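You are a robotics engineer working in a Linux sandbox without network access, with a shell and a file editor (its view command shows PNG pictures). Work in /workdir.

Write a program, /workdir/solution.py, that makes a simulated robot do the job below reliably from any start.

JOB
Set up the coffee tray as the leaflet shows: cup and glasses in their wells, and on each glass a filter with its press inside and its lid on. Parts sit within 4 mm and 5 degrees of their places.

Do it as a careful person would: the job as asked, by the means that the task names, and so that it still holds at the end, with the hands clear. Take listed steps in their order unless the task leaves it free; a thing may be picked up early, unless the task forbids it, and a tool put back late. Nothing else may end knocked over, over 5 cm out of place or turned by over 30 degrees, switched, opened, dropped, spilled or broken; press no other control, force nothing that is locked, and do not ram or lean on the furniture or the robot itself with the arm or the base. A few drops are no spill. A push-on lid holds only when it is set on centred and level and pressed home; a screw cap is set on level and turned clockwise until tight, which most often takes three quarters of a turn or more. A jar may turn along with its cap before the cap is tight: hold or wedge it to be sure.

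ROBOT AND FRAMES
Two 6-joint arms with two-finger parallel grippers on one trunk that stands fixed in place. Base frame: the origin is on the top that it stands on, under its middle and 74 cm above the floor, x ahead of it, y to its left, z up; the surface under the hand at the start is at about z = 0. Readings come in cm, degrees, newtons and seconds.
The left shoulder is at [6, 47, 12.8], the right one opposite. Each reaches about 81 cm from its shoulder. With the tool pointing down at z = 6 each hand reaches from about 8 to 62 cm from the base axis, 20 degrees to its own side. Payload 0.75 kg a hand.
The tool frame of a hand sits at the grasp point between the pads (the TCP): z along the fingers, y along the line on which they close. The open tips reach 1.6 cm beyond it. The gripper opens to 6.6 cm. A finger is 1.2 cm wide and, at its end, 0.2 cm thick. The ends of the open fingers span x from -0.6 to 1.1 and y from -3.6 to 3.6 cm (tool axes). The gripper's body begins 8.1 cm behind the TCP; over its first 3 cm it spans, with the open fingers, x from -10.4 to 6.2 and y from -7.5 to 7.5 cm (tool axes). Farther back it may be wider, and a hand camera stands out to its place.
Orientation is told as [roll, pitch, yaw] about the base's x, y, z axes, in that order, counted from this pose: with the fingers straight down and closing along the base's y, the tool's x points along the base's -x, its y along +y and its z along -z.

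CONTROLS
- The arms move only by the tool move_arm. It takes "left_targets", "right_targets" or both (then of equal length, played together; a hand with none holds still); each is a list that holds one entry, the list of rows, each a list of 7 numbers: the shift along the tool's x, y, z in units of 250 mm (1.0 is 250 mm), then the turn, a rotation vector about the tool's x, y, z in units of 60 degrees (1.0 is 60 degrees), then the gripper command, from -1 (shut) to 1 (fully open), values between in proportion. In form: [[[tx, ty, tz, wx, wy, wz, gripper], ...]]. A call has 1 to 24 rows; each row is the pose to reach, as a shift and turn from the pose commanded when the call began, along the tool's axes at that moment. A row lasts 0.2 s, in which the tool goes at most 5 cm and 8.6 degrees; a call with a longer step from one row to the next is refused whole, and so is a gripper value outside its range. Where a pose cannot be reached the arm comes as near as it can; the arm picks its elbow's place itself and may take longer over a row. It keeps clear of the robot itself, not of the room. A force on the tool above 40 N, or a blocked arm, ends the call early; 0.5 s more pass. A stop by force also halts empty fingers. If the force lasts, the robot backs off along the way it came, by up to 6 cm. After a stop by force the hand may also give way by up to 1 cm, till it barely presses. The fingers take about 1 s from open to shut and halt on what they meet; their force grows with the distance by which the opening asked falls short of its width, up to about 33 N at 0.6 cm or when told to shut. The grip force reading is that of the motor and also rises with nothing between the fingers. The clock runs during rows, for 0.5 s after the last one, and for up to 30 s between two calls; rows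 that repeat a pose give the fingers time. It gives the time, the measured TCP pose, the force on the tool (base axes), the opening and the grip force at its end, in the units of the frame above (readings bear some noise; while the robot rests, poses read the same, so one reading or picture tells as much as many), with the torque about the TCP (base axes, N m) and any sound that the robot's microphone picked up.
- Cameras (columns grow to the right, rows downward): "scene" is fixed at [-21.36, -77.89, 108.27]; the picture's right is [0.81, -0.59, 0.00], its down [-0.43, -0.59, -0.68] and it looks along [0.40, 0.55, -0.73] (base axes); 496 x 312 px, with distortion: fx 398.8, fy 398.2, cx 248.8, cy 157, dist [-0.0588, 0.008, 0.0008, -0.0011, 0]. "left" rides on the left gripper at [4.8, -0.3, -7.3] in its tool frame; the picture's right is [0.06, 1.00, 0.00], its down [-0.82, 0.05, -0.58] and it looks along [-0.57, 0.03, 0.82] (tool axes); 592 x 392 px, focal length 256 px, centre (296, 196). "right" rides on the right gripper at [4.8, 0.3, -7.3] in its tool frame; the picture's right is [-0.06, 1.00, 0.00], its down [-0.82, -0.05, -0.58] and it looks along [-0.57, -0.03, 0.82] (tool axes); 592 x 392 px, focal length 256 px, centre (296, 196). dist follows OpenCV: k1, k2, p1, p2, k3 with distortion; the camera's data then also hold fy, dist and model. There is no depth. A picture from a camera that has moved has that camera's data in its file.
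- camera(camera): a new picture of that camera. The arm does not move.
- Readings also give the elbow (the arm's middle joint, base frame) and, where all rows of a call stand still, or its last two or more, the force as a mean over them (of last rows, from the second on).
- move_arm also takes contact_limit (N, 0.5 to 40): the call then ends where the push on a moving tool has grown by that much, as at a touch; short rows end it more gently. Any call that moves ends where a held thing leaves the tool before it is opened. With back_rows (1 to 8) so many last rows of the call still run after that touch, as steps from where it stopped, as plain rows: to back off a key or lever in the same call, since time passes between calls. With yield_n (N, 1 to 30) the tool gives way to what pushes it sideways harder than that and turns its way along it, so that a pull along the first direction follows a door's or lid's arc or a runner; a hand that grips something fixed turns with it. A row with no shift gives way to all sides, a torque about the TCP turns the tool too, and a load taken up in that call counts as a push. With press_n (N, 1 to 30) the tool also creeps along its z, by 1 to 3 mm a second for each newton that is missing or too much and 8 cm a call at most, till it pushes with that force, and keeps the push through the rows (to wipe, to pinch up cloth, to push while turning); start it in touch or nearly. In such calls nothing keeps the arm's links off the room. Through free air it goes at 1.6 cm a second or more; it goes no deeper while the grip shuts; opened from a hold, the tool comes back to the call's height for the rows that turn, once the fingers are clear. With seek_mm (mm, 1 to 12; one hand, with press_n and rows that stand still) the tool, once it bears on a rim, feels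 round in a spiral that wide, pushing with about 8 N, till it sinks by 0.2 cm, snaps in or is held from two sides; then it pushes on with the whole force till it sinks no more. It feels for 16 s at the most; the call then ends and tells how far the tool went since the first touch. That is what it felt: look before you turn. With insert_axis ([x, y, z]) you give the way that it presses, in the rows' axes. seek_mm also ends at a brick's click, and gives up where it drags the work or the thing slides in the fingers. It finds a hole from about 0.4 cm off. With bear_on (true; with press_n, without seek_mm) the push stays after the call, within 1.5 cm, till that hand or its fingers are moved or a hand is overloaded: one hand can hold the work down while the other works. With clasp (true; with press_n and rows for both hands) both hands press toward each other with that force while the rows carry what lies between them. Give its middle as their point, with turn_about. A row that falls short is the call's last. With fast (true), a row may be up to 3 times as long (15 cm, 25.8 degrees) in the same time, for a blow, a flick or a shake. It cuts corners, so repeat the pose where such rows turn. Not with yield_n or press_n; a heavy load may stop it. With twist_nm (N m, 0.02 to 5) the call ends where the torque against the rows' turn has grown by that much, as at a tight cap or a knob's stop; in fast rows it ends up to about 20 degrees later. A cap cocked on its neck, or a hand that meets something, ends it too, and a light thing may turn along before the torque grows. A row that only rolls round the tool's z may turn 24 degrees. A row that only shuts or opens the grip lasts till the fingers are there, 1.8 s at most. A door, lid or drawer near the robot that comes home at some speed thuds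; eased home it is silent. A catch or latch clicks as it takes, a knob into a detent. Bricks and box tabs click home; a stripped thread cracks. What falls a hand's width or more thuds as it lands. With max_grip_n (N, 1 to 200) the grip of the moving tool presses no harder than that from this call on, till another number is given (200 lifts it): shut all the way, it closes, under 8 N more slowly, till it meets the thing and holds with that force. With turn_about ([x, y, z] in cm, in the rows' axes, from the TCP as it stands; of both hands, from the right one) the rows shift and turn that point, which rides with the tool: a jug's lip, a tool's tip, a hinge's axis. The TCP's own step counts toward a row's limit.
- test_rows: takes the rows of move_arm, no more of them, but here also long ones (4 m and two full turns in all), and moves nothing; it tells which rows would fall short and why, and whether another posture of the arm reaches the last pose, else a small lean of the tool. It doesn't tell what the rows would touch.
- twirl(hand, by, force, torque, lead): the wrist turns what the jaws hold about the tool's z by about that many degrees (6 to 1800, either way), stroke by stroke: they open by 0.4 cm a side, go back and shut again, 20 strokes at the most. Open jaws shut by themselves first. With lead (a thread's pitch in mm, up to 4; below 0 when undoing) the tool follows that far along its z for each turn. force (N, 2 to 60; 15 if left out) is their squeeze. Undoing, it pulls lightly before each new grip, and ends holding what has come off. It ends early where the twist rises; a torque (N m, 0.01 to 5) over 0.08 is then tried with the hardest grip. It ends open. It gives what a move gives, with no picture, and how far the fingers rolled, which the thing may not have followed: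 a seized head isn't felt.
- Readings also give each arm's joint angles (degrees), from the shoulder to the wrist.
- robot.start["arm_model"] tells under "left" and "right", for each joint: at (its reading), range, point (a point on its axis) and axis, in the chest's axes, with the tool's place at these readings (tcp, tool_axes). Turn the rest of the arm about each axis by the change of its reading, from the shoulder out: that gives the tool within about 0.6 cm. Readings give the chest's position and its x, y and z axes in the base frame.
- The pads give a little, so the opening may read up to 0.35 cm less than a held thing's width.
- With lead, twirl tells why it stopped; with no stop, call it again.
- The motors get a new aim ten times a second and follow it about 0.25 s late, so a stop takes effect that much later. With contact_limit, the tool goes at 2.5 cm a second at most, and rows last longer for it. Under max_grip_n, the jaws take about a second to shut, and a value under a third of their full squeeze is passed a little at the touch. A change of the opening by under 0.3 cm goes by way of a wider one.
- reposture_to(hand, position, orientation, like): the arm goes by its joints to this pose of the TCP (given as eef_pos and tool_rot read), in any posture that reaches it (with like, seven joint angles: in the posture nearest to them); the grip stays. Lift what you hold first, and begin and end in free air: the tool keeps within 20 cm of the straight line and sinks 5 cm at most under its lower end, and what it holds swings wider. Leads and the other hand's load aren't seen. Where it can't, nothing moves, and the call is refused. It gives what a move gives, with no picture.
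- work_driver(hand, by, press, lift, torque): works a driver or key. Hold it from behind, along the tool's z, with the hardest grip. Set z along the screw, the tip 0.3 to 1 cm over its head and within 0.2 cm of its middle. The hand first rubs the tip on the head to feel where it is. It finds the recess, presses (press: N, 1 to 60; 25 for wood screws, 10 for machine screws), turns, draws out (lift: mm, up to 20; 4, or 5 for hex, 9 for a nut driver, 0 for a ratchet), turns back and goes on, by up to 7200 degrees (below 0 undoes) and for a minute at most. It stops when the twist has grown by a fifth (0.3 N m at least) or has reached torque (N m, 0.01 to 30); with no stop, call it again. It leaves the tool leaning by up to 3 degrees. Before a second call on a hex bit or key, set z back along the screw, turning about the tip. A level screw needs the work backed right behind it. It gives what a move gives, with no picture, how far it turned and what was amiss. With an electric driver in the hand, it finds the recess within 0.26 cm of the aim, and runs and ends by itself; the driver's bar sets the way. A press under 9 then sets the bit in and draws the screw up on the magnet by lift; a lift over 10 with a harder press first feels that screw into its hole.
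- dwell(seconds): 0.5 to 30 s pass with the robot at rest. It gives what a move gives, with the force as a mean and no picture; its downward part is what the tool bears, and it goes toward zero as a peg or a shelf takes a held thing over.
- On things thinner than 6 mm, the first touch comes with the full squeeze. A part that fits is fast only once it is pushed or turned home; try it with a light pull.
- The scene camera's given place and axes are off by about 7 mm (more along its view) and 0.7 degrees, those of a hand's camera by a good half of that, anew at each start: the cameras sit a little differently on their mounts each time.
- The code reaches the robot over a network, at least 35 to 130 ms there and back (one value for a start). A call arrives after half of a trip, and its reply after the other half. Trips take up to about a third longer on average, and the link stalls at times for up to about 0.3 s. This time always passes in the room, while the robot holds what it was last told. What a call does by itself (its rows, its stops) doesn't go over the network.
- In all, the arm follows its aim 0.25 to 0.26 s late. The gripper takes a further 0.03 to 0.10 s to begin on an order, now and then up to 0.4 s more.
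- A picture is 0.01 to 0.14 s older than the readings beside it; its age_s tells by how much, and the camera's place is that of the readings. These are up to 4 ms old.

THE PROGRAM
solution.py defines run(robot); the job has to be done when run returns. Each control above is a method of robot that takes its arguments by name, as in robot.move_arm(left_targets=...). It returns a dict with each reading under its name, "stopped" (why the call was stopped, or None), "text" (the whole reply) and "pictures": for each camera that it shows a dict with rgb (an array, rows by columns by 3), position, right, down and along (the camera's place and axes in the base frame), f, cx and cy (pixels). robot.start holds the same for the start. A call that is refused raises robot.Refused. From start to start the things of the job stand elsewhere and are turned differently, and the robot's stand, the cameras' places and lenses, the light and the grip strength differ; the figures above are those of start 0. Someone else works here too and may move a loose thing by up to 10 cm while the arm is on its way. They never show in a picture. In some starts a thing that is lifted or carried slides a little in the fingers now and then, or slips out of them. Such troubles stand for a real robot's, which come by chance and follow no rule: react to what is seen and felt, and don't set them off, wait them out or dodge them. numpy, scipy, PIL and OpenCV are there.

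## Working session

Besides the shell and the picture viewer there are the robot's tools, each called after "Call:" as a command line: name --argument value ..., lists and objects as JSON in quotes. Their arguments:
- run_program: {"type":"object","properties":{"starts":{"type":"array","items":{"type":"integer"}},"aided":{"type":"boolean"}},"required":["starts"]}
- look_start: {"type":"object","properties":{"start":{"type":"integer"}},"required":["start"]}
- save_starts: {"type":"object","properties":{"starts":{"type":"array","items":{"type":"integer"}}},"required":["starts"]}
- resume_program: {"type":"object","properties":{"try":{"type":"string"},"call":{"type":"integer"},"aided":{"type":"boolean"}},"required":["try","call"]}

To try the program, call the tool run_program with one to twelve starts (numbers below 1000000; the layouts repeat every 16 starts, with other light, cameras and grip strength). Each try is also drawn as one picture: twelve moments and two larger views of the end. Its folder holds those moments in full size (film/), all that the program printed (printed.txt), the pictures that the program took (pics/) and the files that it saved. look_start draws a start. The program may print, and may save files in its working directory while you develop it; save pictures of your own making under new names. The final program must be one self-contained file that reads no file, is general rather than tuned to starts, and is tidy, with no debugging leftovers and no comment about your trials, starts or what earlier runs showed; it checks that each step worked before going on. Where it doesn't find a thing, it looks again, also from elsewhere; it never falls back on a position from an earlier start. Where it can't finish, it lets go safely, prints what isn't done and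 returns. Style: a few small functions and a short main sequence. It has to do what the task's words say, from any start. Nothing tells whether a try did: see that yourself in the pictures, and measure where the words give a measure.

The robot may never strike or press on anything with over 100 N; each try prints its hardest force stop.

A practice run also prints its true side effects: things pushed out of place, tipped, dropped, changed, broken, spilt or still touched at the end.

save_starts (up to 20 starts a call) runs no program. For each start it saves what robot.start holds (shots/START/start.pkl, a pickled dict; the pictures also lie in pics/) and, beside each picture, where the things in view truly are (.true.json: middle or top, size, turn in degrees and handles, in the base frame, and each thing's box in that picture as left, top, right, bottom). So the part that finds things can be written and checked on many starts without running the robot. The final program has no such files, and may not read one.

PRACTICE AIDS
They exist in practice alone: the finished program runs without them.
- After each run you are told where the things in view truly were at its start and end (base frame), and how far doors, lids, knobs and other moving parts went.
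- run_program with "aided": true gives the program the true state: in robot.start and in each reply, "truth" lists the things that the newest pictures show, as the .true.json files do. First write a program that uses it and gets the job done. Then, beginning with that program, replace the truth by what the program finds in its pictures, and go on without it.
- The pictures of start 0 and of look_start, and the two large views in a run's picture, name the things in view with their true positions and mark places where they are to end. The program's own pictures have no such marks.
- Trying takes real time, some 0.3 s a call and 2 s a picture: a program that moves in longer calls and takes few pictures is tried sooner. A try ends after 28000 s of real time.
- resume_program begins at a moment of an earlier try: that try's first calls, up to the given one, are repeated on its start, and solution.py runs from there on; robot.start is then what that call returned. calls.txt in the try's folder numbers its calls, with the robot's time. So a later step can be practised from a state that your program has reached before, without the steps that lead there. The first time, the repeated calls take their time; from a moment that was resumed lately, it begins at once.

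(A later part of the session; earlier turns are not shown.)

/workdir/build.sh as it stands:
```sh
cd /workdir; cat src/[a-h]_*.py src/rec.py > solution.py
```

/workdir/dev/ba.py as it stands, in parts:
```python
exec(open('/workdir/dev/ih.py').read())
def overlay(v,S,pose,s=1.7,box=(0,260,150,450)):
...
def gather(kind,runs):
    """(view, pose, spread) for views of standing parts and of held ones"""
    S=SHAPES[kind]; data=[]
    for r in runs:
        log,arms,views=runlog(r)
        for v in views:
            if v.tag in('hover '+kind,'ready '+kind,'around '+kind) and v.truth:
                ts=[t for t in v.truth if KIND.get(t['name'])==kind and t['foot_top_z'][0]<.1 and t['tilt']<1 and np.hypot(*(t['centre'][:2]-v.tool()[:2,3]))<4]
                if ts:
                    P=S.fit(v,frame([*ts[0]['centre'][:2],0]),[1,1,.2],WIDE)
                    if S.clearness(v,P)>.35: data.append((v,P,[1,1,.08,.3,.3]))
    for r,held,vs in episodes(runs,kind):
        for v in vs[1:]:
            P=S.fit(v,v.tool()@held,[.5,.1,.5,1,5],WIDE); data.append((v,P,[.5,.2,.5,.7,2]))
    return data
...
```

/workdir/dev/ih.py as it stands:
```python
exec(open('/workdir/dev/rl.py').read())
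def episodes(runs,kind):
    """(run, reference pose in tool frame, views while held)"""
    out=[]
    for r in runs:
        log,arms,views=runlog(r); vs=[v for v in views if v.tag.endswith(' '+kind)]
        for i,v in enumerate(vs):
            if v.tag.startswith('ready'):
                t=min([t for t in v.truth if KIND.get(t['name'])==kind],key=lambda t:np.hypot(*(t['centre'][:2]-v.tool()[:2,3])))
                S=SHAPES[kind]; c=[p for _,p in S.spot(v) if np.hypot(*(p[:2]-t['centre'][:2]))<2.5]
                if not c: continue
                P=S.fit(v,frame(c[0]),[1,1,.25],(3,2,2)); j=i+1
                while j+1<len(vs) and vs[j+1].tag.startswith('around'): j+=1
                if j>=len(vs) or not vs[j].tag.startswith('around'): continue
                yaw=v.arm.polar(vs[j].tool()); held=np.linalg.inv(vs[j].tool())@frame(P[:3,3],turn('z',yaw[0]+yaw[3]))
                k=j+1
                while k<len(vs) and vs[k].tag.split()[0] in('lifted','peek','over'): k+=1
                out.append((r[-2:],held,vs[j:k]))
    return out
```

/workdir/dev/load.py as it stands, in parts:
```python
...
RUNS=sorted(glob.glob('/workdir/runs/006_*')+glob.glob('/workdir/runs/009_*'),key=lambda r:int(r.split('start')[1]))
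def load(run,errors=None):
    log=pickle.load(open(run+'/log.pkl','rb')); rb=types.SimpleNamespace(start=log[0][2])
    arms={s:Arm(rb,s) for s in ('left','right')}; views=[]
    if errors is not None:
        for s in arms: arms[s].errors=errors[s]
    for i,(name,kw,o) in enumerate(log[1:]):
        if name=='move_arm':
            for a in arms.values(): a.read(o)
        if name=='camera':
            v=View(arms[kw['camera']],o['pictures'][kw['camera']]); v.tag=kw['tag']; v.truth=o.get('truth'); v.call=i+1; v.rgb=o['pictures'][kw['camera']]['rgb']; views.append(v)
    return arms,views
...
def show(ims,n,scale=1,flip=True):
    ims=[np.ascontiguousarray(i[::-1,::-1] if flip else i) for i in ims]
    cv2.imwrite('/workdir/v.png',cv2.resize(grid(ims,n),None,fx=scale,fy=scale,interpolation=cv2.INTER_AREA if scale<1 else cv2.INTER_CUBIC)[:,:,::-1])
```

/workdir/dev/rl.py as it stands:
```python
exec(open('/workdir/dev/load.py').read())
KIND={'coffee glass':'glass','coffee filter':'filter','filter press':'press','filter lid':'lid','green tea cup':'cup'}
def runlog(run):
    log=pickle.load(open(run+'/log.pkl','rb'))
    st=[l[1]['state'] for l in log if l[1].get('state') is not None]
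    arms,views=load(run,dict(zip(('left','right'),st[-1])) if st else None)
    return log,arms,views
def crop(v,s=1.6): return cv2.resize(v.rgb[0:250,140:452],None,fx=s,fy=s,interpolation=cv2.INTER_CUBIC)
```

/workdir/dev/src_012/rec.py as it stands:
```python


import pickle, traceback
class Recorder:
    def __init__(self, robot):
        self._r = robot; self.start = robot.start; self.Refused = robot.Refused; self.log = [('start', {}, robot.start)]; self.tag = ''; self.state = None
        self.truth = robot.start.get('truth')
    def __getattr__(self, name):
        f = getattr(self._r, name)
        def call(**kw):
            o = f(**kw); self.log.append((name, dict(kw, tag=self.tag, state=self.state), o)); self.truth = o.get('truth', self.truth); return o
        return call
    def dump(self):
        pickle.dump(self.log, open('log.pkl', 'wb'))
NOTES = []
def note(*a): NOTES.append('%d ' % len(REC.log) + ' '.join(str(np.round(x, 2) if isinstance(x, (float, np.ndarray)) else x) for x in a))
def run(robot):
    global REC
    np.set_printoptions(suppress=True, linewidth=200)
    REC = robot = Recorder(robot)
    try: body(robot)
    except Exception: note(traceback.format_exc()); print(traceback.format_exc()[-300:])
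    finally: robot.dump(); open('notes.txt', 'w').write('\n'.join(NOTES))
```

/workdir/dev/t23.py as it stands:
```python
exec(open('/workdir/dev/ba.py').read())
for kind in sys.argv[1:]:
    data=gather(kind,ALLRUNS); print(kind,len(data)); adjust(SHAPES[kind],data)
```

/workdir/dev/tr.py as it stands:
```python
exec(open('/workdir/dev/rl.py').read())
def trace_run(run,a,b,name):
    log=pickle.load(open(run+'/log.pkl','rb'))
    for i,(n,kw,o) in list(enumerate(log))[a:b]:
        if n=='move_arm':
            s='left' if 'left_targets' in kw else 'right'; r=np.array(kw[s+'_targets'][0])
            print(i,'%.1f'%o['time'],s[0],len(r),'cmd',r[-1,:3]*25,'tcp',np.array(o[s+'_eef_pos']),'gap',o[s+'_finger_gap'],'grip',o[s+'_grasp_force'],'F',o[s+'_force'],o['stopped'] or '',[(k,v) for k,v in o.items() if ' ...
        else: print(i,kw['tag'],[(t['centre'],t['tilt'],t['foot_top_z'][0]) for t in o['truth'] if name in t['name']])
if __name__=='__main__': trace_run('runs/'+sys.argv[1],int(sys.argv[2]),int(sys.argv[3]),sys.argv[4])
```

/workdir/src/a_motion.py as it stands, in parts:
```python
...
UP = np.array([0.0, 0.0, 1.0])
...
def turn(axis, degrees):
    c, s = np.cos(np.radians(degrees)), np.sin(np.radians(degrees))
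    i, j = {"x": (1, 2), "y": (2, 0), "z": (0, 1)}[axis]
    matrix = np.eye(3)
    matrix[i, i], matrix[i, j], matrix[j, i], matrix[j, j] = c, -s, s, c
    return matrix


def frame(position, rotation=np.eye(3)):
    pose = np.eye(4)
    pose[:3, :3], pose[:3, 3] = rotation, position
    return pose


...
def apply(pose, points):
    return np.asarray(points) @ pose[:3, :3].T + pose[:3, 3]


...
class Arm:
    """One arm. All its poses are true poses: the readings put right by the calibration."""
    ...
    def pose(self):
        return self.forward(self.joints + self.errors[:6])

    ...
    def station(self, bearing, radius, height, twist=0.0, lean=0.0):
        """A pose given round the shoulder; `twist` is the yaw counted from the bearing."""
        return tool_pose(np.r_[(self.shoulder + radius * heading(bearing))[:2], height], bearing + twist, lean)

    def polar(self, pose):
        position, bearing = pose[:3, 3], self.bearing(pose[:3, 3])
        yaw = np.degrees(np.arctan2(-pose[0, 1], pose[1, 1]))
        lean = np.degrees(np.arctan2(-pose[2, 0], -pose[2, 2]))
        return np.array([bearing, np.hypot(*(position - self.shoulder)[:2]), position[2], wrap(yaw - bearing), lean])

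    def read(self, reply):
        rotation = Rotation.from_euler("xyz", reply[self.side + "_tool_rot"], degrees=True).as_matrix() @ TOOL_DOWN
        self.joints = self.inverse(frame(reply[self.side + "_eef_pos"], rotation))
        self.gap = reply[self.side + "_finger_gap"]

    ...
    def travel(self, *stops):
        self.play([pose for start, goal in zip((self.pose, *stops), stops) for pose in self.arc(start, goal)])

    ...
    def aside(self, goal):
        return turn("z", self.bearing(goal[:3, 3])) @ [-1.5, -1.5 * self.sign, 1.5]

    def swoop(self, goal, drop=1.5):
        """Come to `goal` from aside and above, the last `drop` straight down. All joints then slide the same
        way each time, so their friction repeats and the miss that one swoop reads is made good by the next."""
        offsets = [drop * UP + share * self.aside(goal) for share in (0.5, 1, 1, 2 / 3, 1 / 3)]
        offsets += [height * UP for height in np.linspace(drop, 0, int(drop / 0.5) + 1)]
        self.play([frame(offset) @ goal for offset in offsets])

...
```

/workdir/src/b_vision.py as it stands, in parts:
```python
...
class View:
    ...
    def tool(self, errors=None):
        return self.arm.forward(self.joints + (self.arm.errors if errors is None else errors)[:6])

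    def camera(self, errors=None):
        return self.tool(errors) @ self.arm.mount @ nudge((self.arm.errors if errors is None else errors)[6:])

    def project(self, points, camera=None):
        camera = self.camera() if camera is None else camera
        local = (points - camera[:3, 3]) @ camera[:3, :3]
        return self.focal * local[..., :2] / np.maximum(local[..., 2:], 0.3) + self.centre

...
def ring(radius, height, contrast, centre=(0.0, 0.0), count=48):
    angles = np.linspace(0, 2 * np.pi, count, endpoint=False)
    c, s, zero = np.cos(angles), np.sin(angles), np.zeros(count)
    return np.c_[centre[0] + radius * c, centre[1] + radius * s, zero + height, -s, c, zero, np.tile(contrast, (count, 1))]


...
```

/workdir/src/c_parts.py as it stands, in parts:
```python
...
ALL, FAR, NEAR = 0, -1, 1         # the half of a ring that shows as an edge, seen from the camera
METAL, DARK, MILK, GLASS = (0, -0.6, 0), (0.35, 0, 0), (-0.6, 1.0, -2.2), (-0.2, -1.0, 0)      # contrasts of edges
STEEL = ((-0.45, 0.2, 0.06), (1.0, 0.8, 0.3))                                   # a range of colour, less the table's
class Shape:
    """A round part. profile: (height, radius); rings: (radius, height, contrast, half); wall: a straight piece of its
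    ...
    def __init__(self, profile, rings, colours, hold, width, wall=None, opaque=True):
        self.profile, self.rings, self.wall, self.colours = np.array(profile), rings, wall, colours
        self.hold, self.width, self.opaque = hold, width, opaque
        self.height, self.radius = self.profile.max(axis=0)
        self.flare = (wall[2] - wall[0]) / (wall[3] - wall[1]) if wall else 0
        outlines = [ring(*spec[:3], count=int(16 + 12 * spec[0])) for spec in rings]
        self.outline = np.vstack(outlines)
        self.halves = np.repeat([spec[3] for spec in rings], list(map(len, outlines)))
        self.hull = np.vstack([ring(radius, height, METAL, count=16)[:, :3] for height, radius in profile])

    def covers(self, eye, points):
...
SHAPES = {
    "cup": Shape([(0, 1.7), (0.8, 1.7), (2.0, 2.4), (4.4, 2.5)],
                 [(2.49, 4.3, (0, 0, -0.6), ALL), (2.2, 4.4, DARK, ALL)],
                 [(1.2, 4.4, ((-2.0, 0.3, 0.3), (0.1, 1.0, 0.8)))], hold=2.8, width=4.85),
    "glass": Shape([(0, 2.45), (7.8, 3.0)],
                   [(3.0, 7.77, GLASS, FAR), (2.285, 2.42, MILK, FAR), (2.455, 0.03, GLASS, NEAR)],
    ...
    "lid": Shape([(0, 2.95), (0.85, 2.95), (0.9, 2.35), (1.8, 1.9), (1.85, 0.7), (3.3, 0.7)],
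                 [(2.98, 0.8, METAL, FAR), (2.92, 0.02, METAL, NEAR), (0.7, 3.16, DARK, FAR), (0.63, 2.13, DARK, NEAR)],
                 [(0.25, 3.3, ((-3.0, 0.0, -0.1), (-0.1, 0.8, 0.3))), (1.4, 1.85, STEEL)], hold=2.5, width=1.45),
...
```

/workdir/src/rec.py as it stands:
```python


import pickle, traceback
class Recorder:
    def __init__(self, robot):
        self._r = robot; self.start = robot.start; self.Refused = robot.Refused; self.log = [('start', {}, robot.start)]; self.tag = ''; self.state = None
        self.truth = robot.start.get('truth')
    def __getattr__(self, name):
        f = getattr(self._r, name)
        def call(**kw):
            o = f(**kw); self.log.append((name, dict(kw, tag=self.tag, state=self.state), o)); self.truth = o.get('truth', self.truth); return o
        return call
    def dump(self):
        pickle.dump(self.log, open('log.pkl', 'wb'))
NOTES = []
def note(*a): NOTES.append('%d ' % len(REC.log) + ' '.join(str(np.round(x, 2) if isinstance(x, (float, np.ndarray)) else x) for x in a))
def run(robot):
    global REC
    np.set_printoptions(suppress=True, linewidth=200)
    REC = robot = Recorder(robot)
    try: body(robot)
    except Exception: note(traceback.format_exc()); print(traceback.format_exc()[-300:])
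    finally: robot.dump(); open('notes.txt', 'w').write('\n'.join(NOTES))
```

View /workdir/v.png

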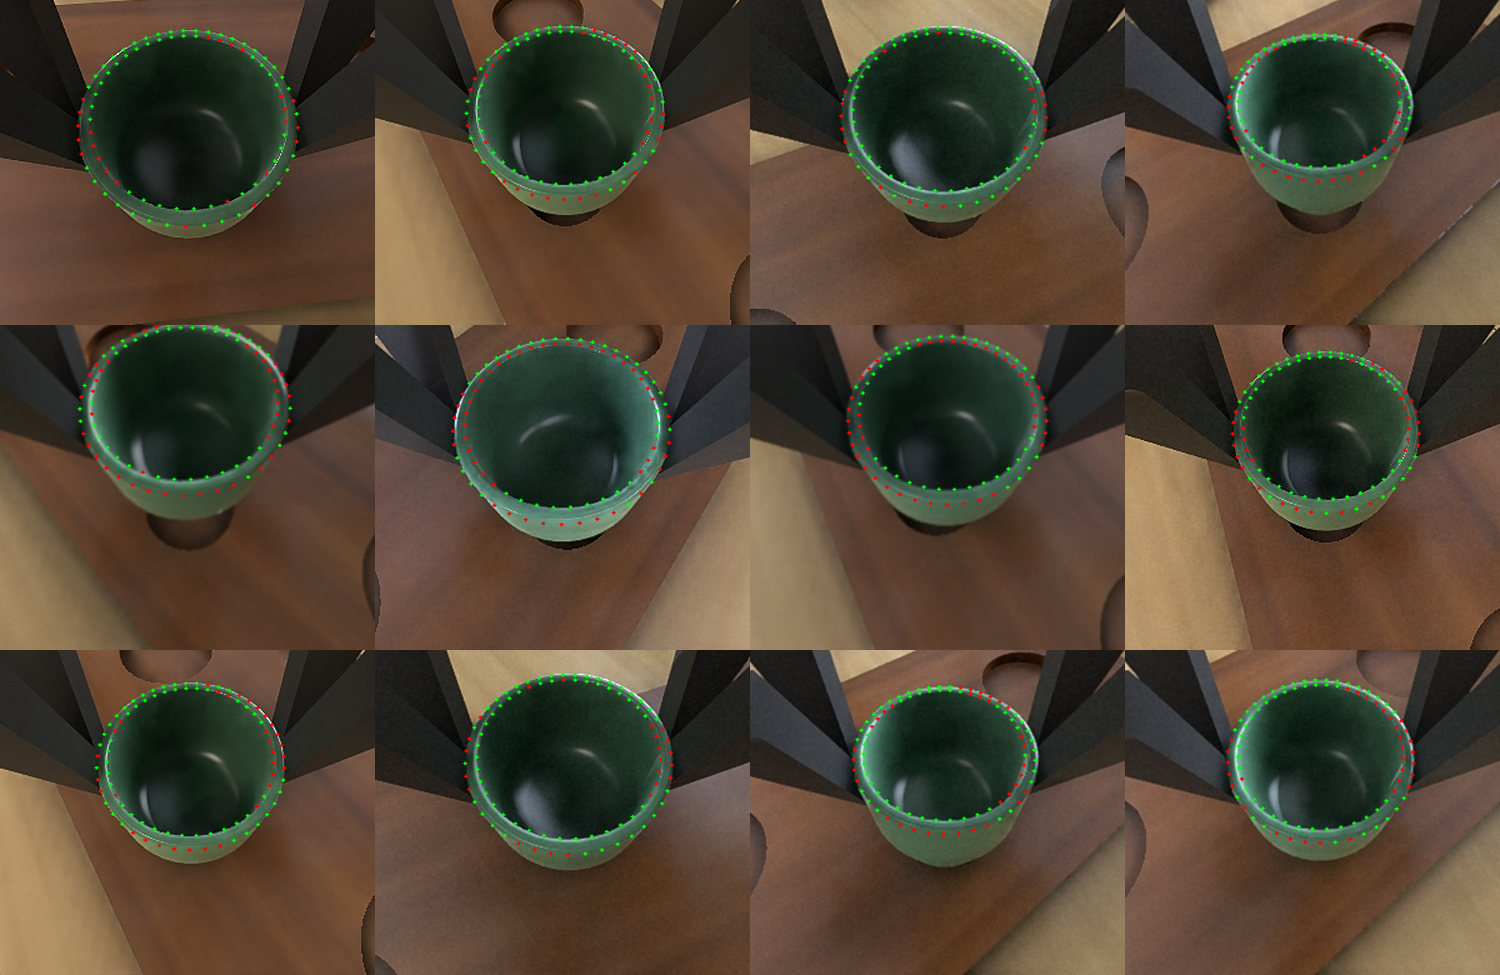

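```bash
cd /workdir && cat > dev/t25.py <<'E'
exec(open('/workdir/dev/ba.py').read())
best={k:[] for k in SHAPES}
for r in sorted(glob.glob('runs/013_*')):
    log,arms,views=runlog(r)
    for v in views:
        c=v.camera()
        for t in v.truth:
            k=KIND.get(t['name'])
            if k and t['foot_top_z'][0]<.1 and t['tilt']<1:
                p=np.array(t['centre']); d=p-c[:3,3]; el=np.degrees(np.arcsin(-d[2]/np.linalg.norm(d))); px=v.project(p)
                if 50<px[0]<540 and 50<px[1]<340 and not v.hidden[int(px[1])-25:int(px[1])+25,int(px[0])-25:int(px[0])+25].any() and d@c[:3,2]>0: best[k].append((el+1.2*np.linalg.norm(d),el,v,p))
ims=[]
for k in ('cup','lid','press'):
    for s,el,v,p in sorted(best[k],key=lambda b:b[0])[:5]:
        c=v.camera(); z=(p-c[:3,3]); dist=np.linalg.norm(z); z/=dist; x=np.cross(z,UP); x/=np.linalg.norm(x); y=np.cross(z,x)
        g=np.linspace(-3.6,3.6,300); P=p+g[None,:,None]*x+g[:,None,None]*y
        ims.append(cv2.remap(v.rgb,v.project(P).astype(np.float32),None,cv2.INTER_CUBIC)); print(k,round(el),round(dist),end='; ')
show(ims,5,flip=False)
E
python3 dev/t25.py
```

```text
cup 53 10; cup 56 11; cup 59 11; cup 38 29; cup 62 10; lid 15 35; lid 31 23; lid 19 35; lid 25 31; lid 51 10; press 37 9; press 45 11; press 34 20; press 37 18; press 21 31; 
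```

View /workdir/v.png

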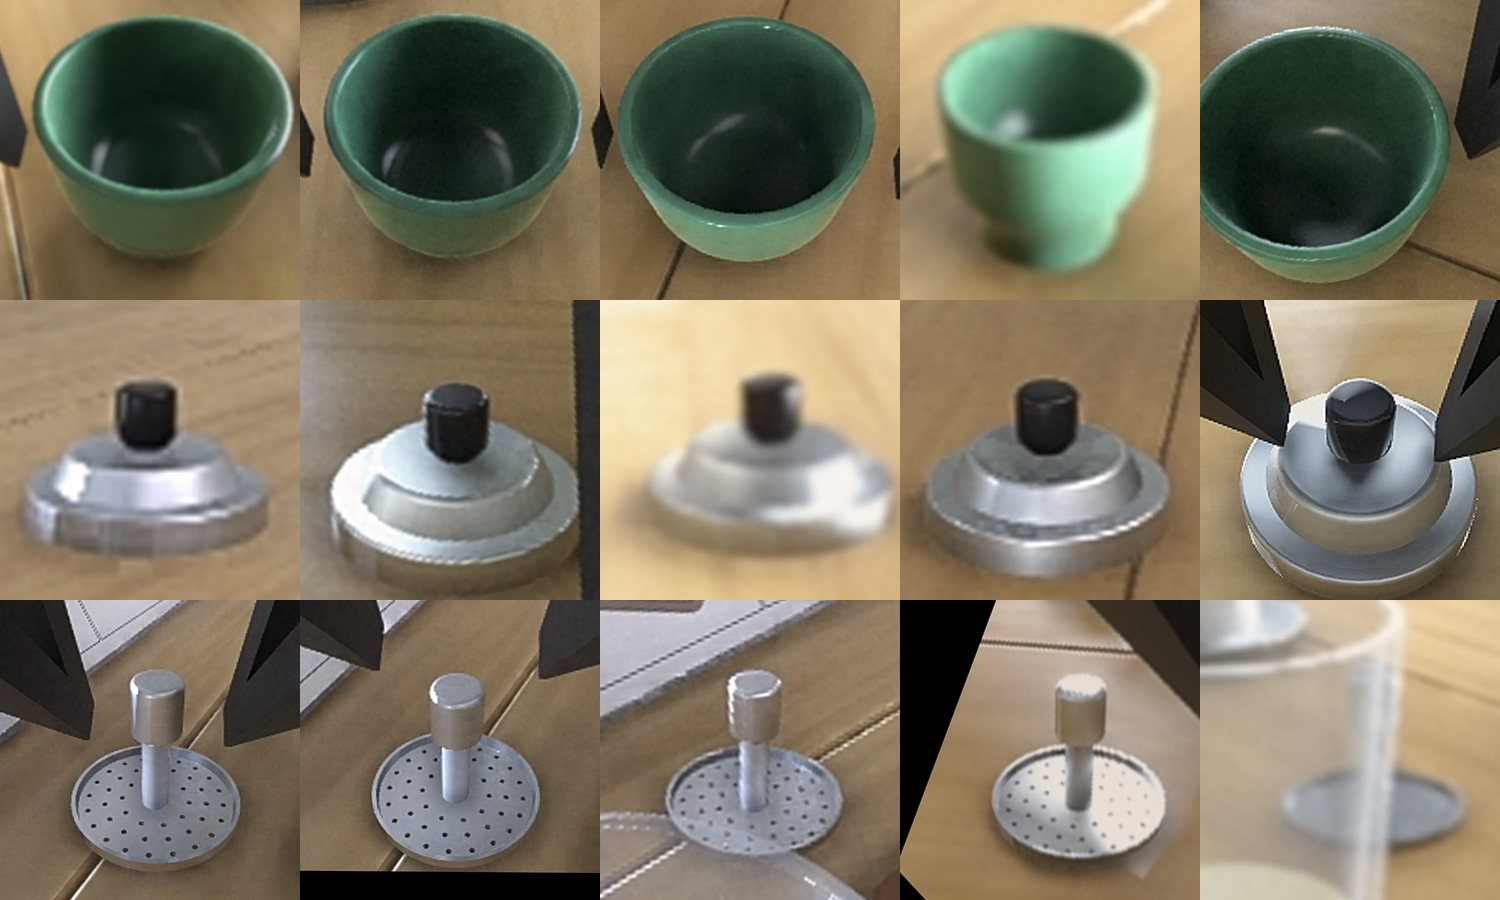

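```bash
cd /workdir && python3 dev/tr.py 013_start4 66 79 cup | cut -c1-170; python3 dev/tr.py 013_start6 228 236 'filter' | cut -c1-200; cat > dev/t26.py <<'E'
exec(open('/workdir/dev/ba.py').read())
ims=[]
for r,k in (('runs/013_start6','filter'),('runs/012_start8','glass')):
    log,arms,views=runlog(r); c=[]
    for v in views:
        for t in v.truth:
            if KIND.get(t['name'])==k and t['tilt']>60:
                p=np.array(t['centre']); px=v.project(p); d=p-v.camera()[:3,3]
                if 40<px[0]<550 and 40<px[1]<350 and not v.hidden[int(px[1]),int(px[0])] and d@v.camera()[:3,2]>0: c.append((np.linalg.norm(d),v,p,t))
    c.sort(key=lambda b:b[0]); print({k:v for k,v in c[0][3].items() if k!='box'})
    for dist,v,p,t in c[::max(len(c)//7,1)][:5]:
        z=(p-v.camera()[:3,3])/dist; x=np.cross(z,UP); x/=np.linalg.norm(x); y=np.cross(z,x)
        g=np.linspace(-7,7,300); P=p+g[None,:,None]*x+g[:,None,None]*y
        ims.append(cv2.remap(v.rgb,v.project(P).astype(np.float32),None,cv2.INTER_CUBIC)); print(round(dist),end=' ')
show(ims,5,flip=False)
E
python3 dev/t26.py
```

```text
66 115.2 r 8 cmd [-6.73 20.86  5.35] tcp [ 28.31   6.72   9.79] gap 6.59 grip 0.1 F [-1.9, -5.3, 0.5]  
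67 hover cup [([28.2, 5.7, 2.2], 0, 0.0)]
68 117.8 r 9 cmd [ 0.41  0.29  2.91] tcp [ 28.     6.45   6.63] gap 6.59 grip 0.1 F [2.2, 6.9, 1.9]  
69 ready cup [([28.2, 5.7, 2.2], 0, 0.0)]
70 120.8 r 11 cmd [ 0.02  0.09  2.58] tcp [ 28.07   6.62   4.71] gap 6.59 grip 0.1 F [-0.2, 0.3, 1.5]  
71 around cup [([28.2, 5.7, 2.2], 0, 0.0)]
72 122.5 r 5 cmd [-0.14  0.02 -3.8 ] tcp [ 27.98   6.45   8.04] gap 6.59 grip 0.0 F [-5.6, -12.3, -2.3]  
73 125.3 r 11 cmd [ 0.08  0.07  3.93] tcp [ 27.92   6.82   4.63] gap 6.59 grip 0.2 F [0.3, 1.7, 2.1]  
74 around cup [([28.2, 5.7, 2.2], 0, 0.0)]
75 127.1 r 5 cmd [-0.13  0.02 -3.8 ] tcp [ 27.82   6.53   7.58] gap 6.59 grip 0.1 F [-5.0, -10.6, -2.4]  
76 129.9 r 11 cmd [ 0.07 -0.1   3.5 ] tcp [ 27.97   6.74   4.93] gap 6.59 grip 0.1 F [1.0, 0.6, 2.0]  
77 around cup [([28.2, 5.7, 2.2], 0, 0.0)]
78 131.6 r 5 cmd [-0.12  0.01 -3.8 ] tcp [ 27.91   6.56   8.07] gap 6.59 grip 0.1 F [-5.0, -12.7, -1.6]  
228 around filter [([44.7, 26.0, 2.9], 0, 0.0), ([11.6, 21.5, 1.9], 0, 0.0), ([27.0, 39.3, 1.7], 0, 0.0), ([35.8, -5.4, 10.8], 0, 7.9), ([47.2, 1.9, 1.9], 0, 0.0), ([21.7, -30.7, 1.7], 0, 0.0)]
229 333.9 l 3 cmd [ 0.  0.  0.] tcp [ 44.79  25.82   4.52] gap 5.09 grip 33.1 F [-1.3, 0.5, 4.0]  
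230 336.1 l 8 cmd [-0.04 -0.3  -6.19] tcp [ 44.45  25.89   9.19] gap 5.09 grip 32.6 F [1.9, -0.8, -4.1]  
231 lifted filter [([44.3, 26.1, 7.6], 2, 4.5), ([11.6, 21.5, 1.9], 0, 0.0), ([27.0, 39.3, 1.7], 0, 0.0), ([35.8, -5.4, 10.8], 0, 7.9), ([47.2, 1.9, 1.9], 0, 0.0), ([21.7, -30.7, 1.7], 0, 0.0)]
232 338.6 l 6 cmd [-1.33 -9.41 -6.68] tcp [ 41.5   17.17  17.42] gap 0.0 grip 19.4 F [-2.6, 1.2, -1.5] stopped in row 6 (left hand): the held thing left the tool; the commanded pose is now the measure
233 339.9 l 3 cmd [-0.  0. -0.] tcp [ 41.52  17.15  17.42] gap 0.99 grip 0.1 F [0.3, -0.5, 0.7]  
234 341.7 l 6 cmd [-0.15 -0.13 -4.  ] tcp [ 41.45  17.24  21.18] gap 0.99 grip 0.1 F [-4.0, 2.7, -2.4]  
235 345.1 l 14 cmd [29.11 10.25 -9.35] tcp [ 30.24  46.39  29.09] gap 6.57 grip 0.1 F [4.5, -0.6, 2.9]  Traceback (most recent call last):
  File "/workdir/dev/t26.py", line 10, in <module>
    c.sort(key=lambda b:b[0]); print({k:v for k,v in c[0][3].items() if k!='box'})
                                                     ~^^^
IndexError: list index out of range
```

View /workdir/v.png

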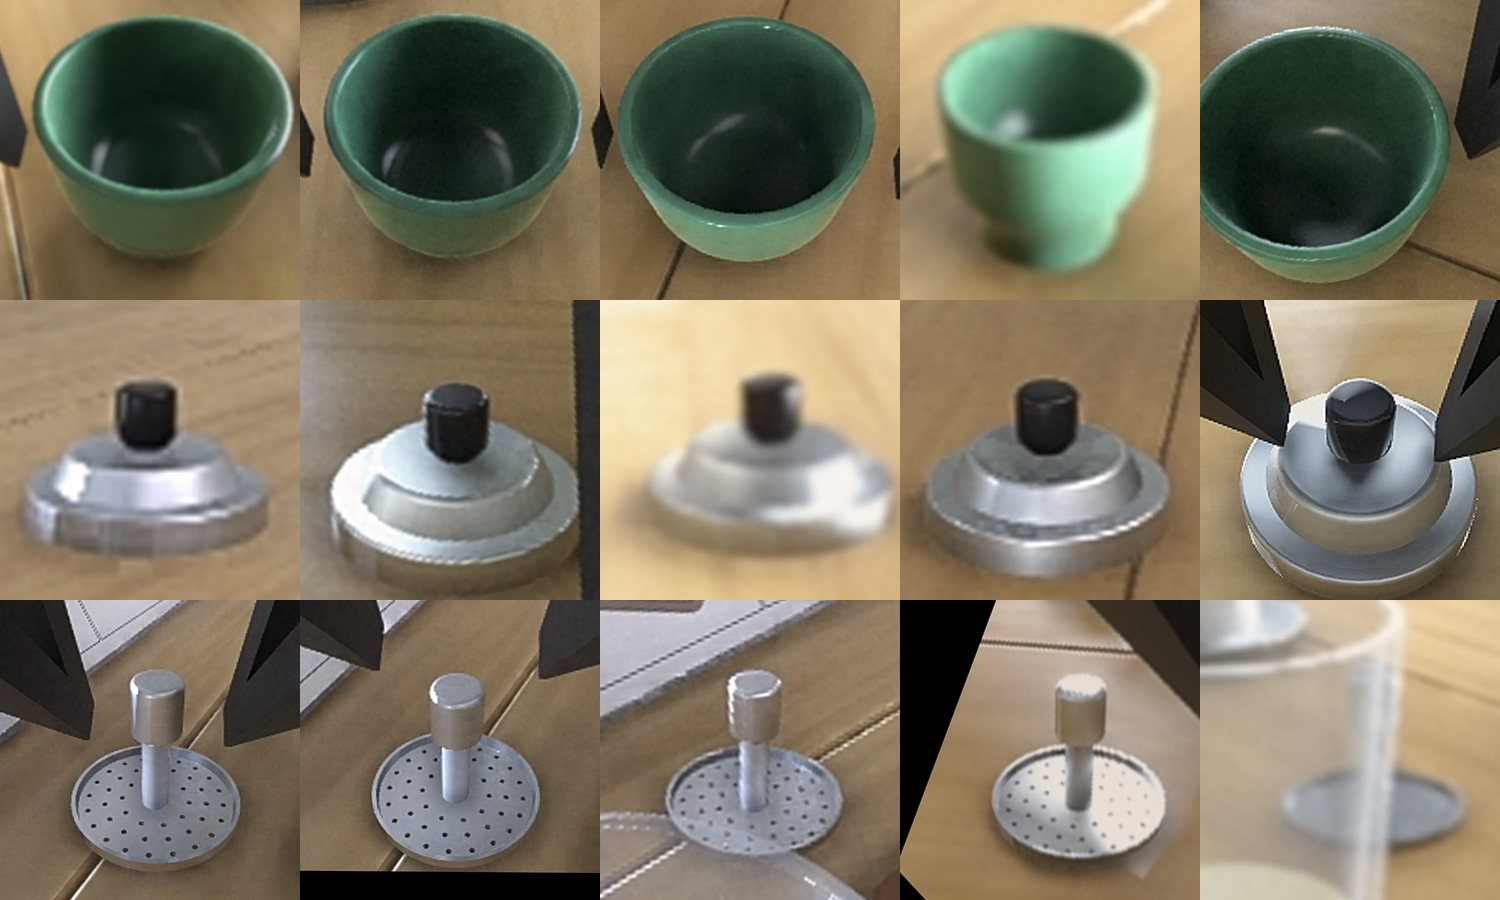

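```bash
cd /workdir && sed -i "s/t\['tilt'\]>60/t['foot_top_z'][0]<.2 and abs(t['centre'][2]-SHAPES[k].height\/2)>.25/" dev/t26.py && python3 dev/t26.py; cat src/a_motion.py > solution.py; cat >> solution.py <<'E'

def run(robot):
    import pickle
    out=[]
    for side,b,r,lean in (('left',-45,48,0),('right',50,56,8),('left',-50,44,16)):
        arm=Arm(robot,side); z=19
        arm.travel(arm.station(0,24,29)); goal=arm.station(b,r,z,0,lean); arm.travel(arm.station(b,40,27),goal); arm.swoop(goal); arm.swoop(goal)
        R=arm.pose[:3,:3]; A=arm.aside(goal)
        def send(offs):
            rows=[[*(R.T@o/25).tolist(),0,0,0,1] for o in offs]
            arm.read(robot.move_arm(**{side+'_targets':[rows]})); return (arm.pose@frame([0,0,6]))[:3,3]
        P={'A':[1.5*UP+s*A for s in (.5,1,1,2/3,1/3)]+[h*UP for h in (1.5,1,.5,0)],
           'B':[1.5*UP+s*A for s in (.5,1,1,.7,.45,.25,.12,.04)]+[h*UP for h in (1.5,1.2,.9,.6,.35,.15,.05,0)],
           'C':[s*(1.5*UP+A) for s in (.5,1,1,.8,.6,.45,.33,.24,.17,.12,.08,.05,.03,.015,.005,0)],
           'D':[1.5*UP+s*A for s in (.5,1,1,.8,.6,.45,.3,.2,.12,.06,.02)]+[h*UP for h in (1.5,1.3,1.1,.9,.7,.5,.35,.2,.1,.05,0)]}
        back=np.zeros(3)
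        for name,offs in P.items():
            res=[]
            for i in range(7):
                p=send([o+back for o in offs]); q=send([-h*UP for h in (.1,.25,.4,.55,.7)]); back=.7*UP; res.append(np.r_[p,q])
            res=np.array(res)[1:]@np.kron(np.eye(2),turn('z',b)); d=res[:,3:]-res[:,:3]
            print(side[0],name,'stop sd',np.round(10*res[:,:3].std(0),1),'after sd',np.round(10*res[:,3:].std(0),1),'drift',np.round(10*d.mean(0),1),np.round(10*d.std(0),1))
        arm.travel(arm.station(b,40,27),arm.station(0,24,29))
E
```

```text
{'name': 'coffee filter', 'centre': [43.3, 20.5, 3.3], 'size': [8.3, 8.3, 5.8], 'yaw': -100.0, 'tilt': 10, 'foot_top_z': [-0.4, 7.0]}
16 33 35 37 42 {'name': 'coffee glass', 'centre': [13.7, -11.7, 2.7], 'size': [6.0, 6.0, 7.8], 'yaw': -101.0, 'tilt': 86, 'foot_top_z': [-1.7, 7.2]}
33 38 39 39 41 
```

View /workdir/v.png

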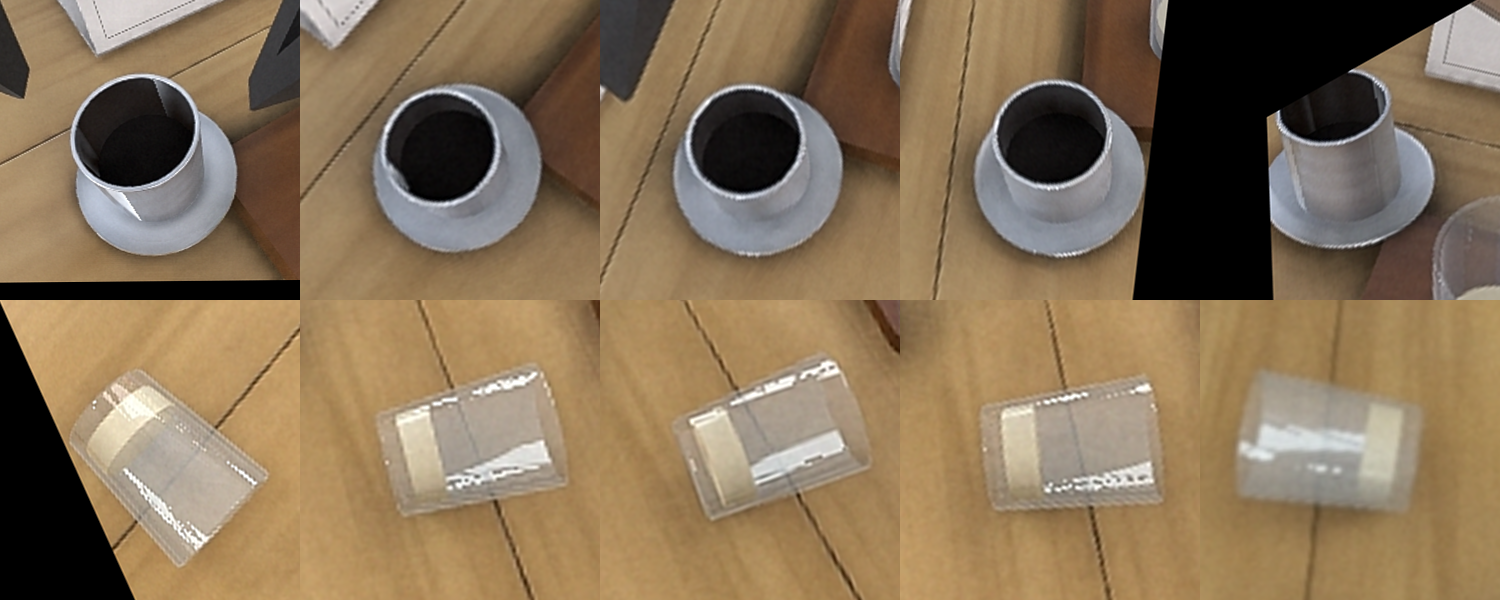

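Call:
run_program --starts '[2,4]' --aided true

```text
start 2: the program ran to its end; ended at 501 s after 189 calls; force stops 0; side effects: none; picture: runs/014_start2/film.png
truly, at the start (base frame, cm): coffee tray middle [37.8, -6.1, 0.8], turned 162.0 degrees; coffee glass middle [46.2, 14.3, 3.9], turned 91.0 degrees; coffee filter middle [14.1, 3.9, 2.9], turned -8.0 degrees; filter press middle [37.2, 11.3, 1.9], turned -14.0 degrees; filter lid middle [42.5, 38.0, 1.7], turned 98.0 degrees; coffee glass middle [44.5, -26.3, 3.9], turned -174.0 degrees; coffee filter middle [30.3, -23.1, 2.9], turned -91.0 degrees; filter press middle [48.9, -38.5, 1.9], turned 144.0 degrees; filter lid middle [60.0, -26.4, 1.7], turned 167.0 degrees; green tea cup middle [24.4, -35.1, 2.2], turned 15.0 degrees; leaflet middle [67.8, 3.8, 13.3], turned -87.0 degrees
truly, at the end (base frame, cm): coffee tray middle [37.8, -6.1, 0.8], turned 162.0 degrees; coffee glass middle [46.2, 14.3, 3.9], turned 91.0 degrees; coffee filter middle [14.1, 3.9, 2.9], turned -8.0 degrees; filter press middle [37.2, 11.3, 1.9], turned -14.0 degrees; filter lid middle [42.5, 38.0, 1.7], turned 98.0 degrees; coffee glass middle [44.5, -26.3, 3.9], turned -174.0 degrees; coffee filter middle [30.3, -23.1, 2.9], turned -91.0 degrees; filter press middle [48.9, -38.5, 1.9], turned 144.0 degrees; filter lid middle [60.0, -26.4, 1.7], turned 167.0 degrees; green tea cup middle [24.4, -35.1, 2.2], turned 15.0 degrees
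l A stop sd [0.5 0.3 0.3] after sd [0.3 0.3 1.2] drift [-0.4  0.  -7.8] [0.7 0.1 1.4]
l B stop sd [0.3 0.3 0.4] after sd [0.5 0.6 0.9] drift [-0.2 -0.1 -8. ] [0.6 0.4 0.9]
l C stop sd [0.4 0.3 0.8] after sd [0.3 0.3 1.1] drift [ 0.6 -0.4 -7.1] [0.5 0.4 0.8]
l D stop sd [0.4 0.5 0.9] after sd [0.5 0.5 1. ] drift [-0.1  0.2 -7.5] [0.6 0.2 1.2]
r A stop sd [0.2 0.5 0.9] after sd [0.2 0.3 0.5] drift [ 0.4 -0.  -7.5] [0.3 0.1 1.1]
r B stop sd [0.4 0.2 0.9] after sd [0.6 0.2 0.4] drift [ 0.  -0.  -7.3] [0.9 0.1 0.8]
r C stop sd [0.4 0.4 0.8] after sd [0.2 0.3 2.3] drift [  1.1   0.5 -12.8] [0.5 0.6 2. ]
r D stop sd [0.4 0.3 0.5] after sd [0.1 0.2 0.2] drift [ 0.3 -0.  -6.9] [0.3 0.1 0.4]
l A stop sd [0.3 0.4 0.3] after sd [0.3 0.4 0.4] drift [-0.2  0.1 -6.5] [0.4 0.3 0.4]
l B stop sd [0.2 0.3 0.5] after sd [0.3 0.2 0.6] drift [ 0.2  0.  -6.9] [0.1 0.2 0.8]
l C stop sd [0.3 0.4 0.4] after sd [0.4 0.3 0.4] drift [ 0.5 -0.3 -6.3] [0.5 0.3 0.6]
l D stop sd [0.2 0.2 0.3] after sd [0.5 0.2 0.4] drift [ 0.2 -0.  -7.4] [0.7 0.2 0.5]

start 4: the program ran to its end; ended at 508 s after 189 calls; force stops 0; side effects: none; picture: runs/014_start4/film.png
truly, at the start (base frame, cm): coffee tray middle [42.3, -4.8, 0.8], turned -86.0 degrees; coffee glass middle [37.0, 16.9, 3.9], turned -101.0 degrees; coffee filter middle [49.9, 37.8, 2.9], turned -128.0 degrees; filter press middle [45.4, 22.6, 1.9], turned 71.0 degrees; filter lid middle [29.6, 33.1, 1.7], turned 23.0 degrees; coffee glass middle [56.6, -31.4, 3.9], turned 15.0 degrees; coffee filter middle [37.6, -34.9, 2.9], turned 45.0 degrees; filter press middle [24.2, -18.1, 1.9], turned 157.0 degrees; filter lid middle [14.1, -34.5, 1.7], turned -92.0 degrees; green tea cup middle [28.2, 5.7, 2.2], turned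 84.0 degrees; leaflet middle [67.5, 4.5, 13.3], turned -90.0 degrees
truly, at the end (base frame, cm): coffee tray middle [42.3, -4.8, 0.8], turned -86.0 degrees; coffee glass middle [37.0, 16.9, 3.9], turned -101.0 degrees; coffee filter middle [49.9, 37.8, 2.9], turned -128.0 degrees; filter press middle [45.4, 22.6, 1.9], turned 71.0 degrees; filter lid middle [29.6, 33.1, 1.7], turned 23.0 degrees; coffee glass middle [56.6, -31.4, 3.9], turned 15.0 degrees; coffee filter middle [37.6, -34.9, 2.9], turned 45.0 degrees; filter press middle [24.2, -18.1, 1.9], turned 157.0 degrees; green tea cup middle [28.2, 5.7, 2.2], turned 84.0 degrees
l A stop sd [0.2 0.4 0.9] after sd [0.4 0.3 1. ] drift [-0.4 -0.1 -8.1] [0.4 0.2 0.6]
l B stop sd [0.2 0.3 1. ] after sd [0.3 0.3 0.7] drift [-0.  -0.1 -6.4] [0.4 0.1 0.8]
l C stop sd [0.4 0.3 0.5] after sd [0.2 0.3 0.8] drift [ 0.6 -0.2 -7.1] [0.6 0.3 0.6]
l D stop sd [0.3 0.1 0.8] after sd [0.4 0.2 1.1] drift [ 0.5 -0.1 -6.4] [0.3 0.1 0.8]
r A stop sd [0.5 0.4 0.9] after sd [0.3 0.4 0.2] drift [-0.1 -0.  -7.2] [0.2 0.2 0.9]
r B stop sd [0.5 0.3 0.4] after sd [0.6 0.2 0.6] drift [ 0.2  0.2 -6.9] [0.9 0.2 0.3]
r C stop sd [0.3 0.2 1.3] after sd [0.5 0.2 2.2] drift [  0.8   0.4 -14.9] [0.7 0.2 1.9]
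r D stop sd [0.3 0.3 0.5] after sd [0.4 0.4 0.6] drift [ 0.4  0.1 -7.5] [0.5 0.2 0.6]
l A stop sd [0.4 0.6 0.5] after sd [0.3 0.6 0.3] drift [ 0.  -0.1 -7.2] [0.6 0.1 0.5]
l B stop sd [0.2 0.4 0.8] after sd [0.3 0.3 0.4] drift [ 0.1 -0.  -6.8] [0.3 0.1 1. ]
l C stop sd [0.3 0.2 0.6] after sd [0.4 0.4 0.6] drift [ 0.4 -0.2 -6.5] [0.3 0.3 0.9]
l D stop sd [0.3 0.3 0.5] after sd [0.2 0.4 0.7] drift [-0.1 -0.1 -6.4] [0.4 0.1 1. ]
```

```bash
cd /workdir && sh build.sh && cat > dev/t27.py <<'E'
exec(open('/workdir/dev/ba.py').read())
ims=[]
for r,tag,k in (('013_start3','peek filter',0),('013_start4','peek filter',1),('013_start5','peek press',0),('013_start1','peek filter',0),('013_start1','peek lid',0),('013_start2','peek press',0)):
    log,arms,views=runlog('runs/'+r); v=[v for v in views if v.tag==tag][k]; ims.append(v.rgb); print(v.call,v.arm.polar(v.tool()))
show(ims,3,.8)
E
python3 dev/t27.py
```

```text
302 [-42.38  47.98  16.97  -9.46  -0.09]
312 [-41.64  56.78  17.37  -8.59  16.27]
215 [-48.97  63.71  22.36  -7.15  33.8 ]
164 [ 45.42  46.13  17.32   9.8    0.97]
277 [45.33 46.22 21.08  9.97 -0.23]
233 [-57.61  55.54  22.09  -8.29  16.76]
```

View /workdir/v.png

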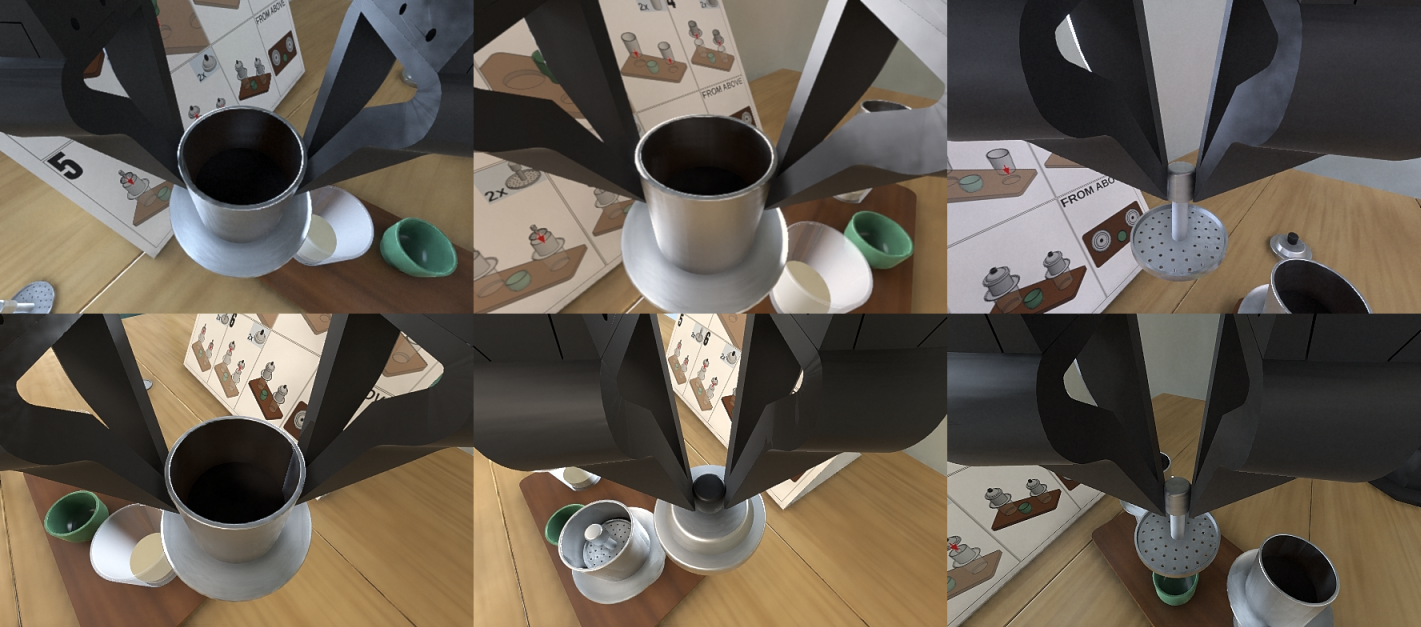

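```bash
cd /workdir && python3 - <<'E'
p='src/c_parts.py'; s=open(p).read()
s=s.replace('''        self.hull = np.vstack([ring(radius, height, METAL, count=16)[:, :3] for height, radius in profile])
''','''        self.hoops = np.array([ring(radius, height, METAL, count=16)[:, :3] for height, radius in profile])
        self.hull = np.vstack(self.hoops)

    def hide(self, view, pose):
        for pair in zip(self.hoops, self.hoops[1:]):
            view.hide(apply(pose, np.vstack(pair)), 3)
''')
s=s.replace('''    "cup": Shape([(0, 1.7), (0.8, 1.7), (2.0, 2.4), (4.4, 2.5)],
                 [(2.49, 4.3, (0, 0, -0.6), ALL), (2.2, 4.4, DARK, ALL)],
                 [(1.2, 4.4, ((-2.0, 0.3, 0.3), (0.1, 1.0, 0.8)))], hold=2.8, width=4.85),''','''    "cup": Shape([(0, 1.7), (0.9, 1.7), (1.5, 2.15), (4.4, 2.5)],
                 [(2.49, 4.3, GLAZE, FAR), (2.2, 4.4, DARK, ALL), (2.2, 1.5, GLAZE, NEAR)],
                 [(1.2, 4.4, ((-2.0, 0.3, 0.3), (0.1, 1.0, 0.8)))], hold=2.8, width=4.85, wall=(2.3, 1.9, 2.47, 4.0, GLAZE)),''')
s=s.replace('''METAL, DARK, MILK, GLASS = (0, -0.6, 0), (0.35, 0, 0), (-0.6, 1.0, -2.2), (-0.2, -1.0, 0)      # contrasts of edges''','''METAL, DARK, GLAZE = (0, -0.6, 0), (0.35, 0, 0), (0, 0, -0.6)      # contrasts of edges
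MILK, GLASS = (-0.6, 1.0, -2.2), (-0.2, -1.0, 0)''')
s=s.replace("[(2.98, 0.8, METAL, FAR), (2.92, 0.02, METAL, NEAR), (0.7,","[(2.98, 0.8, METAL, FAR), (2.96, 0.75, METAL, NEAR), (0.7,")
open(p,'w').write(s)
E
sed -i "s#^ALLRUNS=.*#ALLRUNS=sorted(glob.glob('/workdir/runs/01[1-3]_*'))#" dev/ba.py; sed -i 's/    for r,held,vs in episodes(runs,kind):\n        for v in vs\[1:\]/XX/; s/for v in vs\[1:\]:/for v in vs[1:4]:/' dev/ba.py; python3 dev/t23.py cup lid
```

```text
bash:  3686 Killed                     python3 dev/t23.py cup lid
```

```bash
cd /workdir && free -g | head -2; du -sh runs; df -h . | tail -1; python3 - <<'E'
p='dev/load.py'; s=open(p).read()
s=s.replace("def load(run,errors=None):\n    log=pickle.load(open(run+'/log.pkl','rb'));","def load(run,errors=None,want='',log=None):\n    log=log or pickle.load(open(run+'/log.pkl','rb'));")
s=s.replace("if name=='camera':","if name=='camera' and want in kw['tag']:")
open(p,'w').write(s)
p='dev/rl.py'; s=open(p).read()
s=s.replace("def runlog(run):","def runlog(run,want=''):").replace("if st else None)","if st else None,want,log)")
open(p,'w').write(s)
p='dev/ih.py'; s=open(p).read()
s=s.replace("runlog(r);","runlog(r,' '+kind);").replace("held,vs[j:k]))","held,vs[j:min(k,j+5)]))")
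open(p,'w').write(s)
p='dev/ba.py'; s=open(p).read()
s=s.replace("log,arms,views=runlog(r)\n","log,arms,views=runlog(r,' '+kind)\n")
open(p,'w').write(s)
E
python3 dev/t23.py cup; python3 dev/t23.py lid
```

```text
               total        used        free      shared  buff/cache   available
Mem:               3           0           3           0           0           3
3.2G	runs
/dev/vda        252G  4.6G   77G   6% /
cup 113
geometry [2.488, 4.3, 2.211, 4.361, 2.248, 1.569, 2.333, 2.467] 
 sd [0.007, 0.026, 0.006, 0.026, 0.013, 0.046, 0.009, 0.009]
0 3729 good 0.75 rms 0.33 mean [-0.1  -0.35 -0.3 ] sd [ 0.36  0.15  0.11] w [-0.12  0.28 -1.  ]
1 4746 good 0.67 rms 0.32 mean [ 0.44 -0.02 -0.07] sd [ 0.35  0.04  0.06] w [ 0.23  0.56 -1.  ]
2 1283 good 0.44 rms 0.42 mean [-0.23 -0.2  -0.17] sd [ 0.27  0.11  0.08] w [ 0.06  0.07 -1.  ]
3 2260 good 0.71 rms 0.33 mean [-0.19 -0.33 -0.27] sd [ 0.28  0.13  0.1 ] w [ 0.04 -0.01 -1.  ]
lid 60
geometry [2.976, 0.817, 2.966, 0.774, 0.716, 3.133, 0.637, 2.112] 
 sd [0.009, 0.034, 0.011, 0.038, 0.007, 0.028, 0.011, 0.039]
0 1386 good 0.86 rms 0.25 mean [-0.43 -0.35 -0.14] sd [ 0.27  0.13  0.06] w [-0.14 -1.    0.8 ]
1 877 good 0.90 rms 0.28 mean [-0.39 -0.28 -0.11] sd [ 0.2   0.1   0.04] w [-0.25 -1.   -0.8 ]
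2 787 good 0.79 rms 0.32 mean [ 0.86 -0.05 -0.02] sd [ 0.4   0.09  0.04] w [ 0.59 -1.    0.83]
3 566 good 0.48 rms 0.43 mean [ 0.29  0.02  0.01] sd [ 0.16  0.02  0.01] w [ 1.    0.28  0.45]
```

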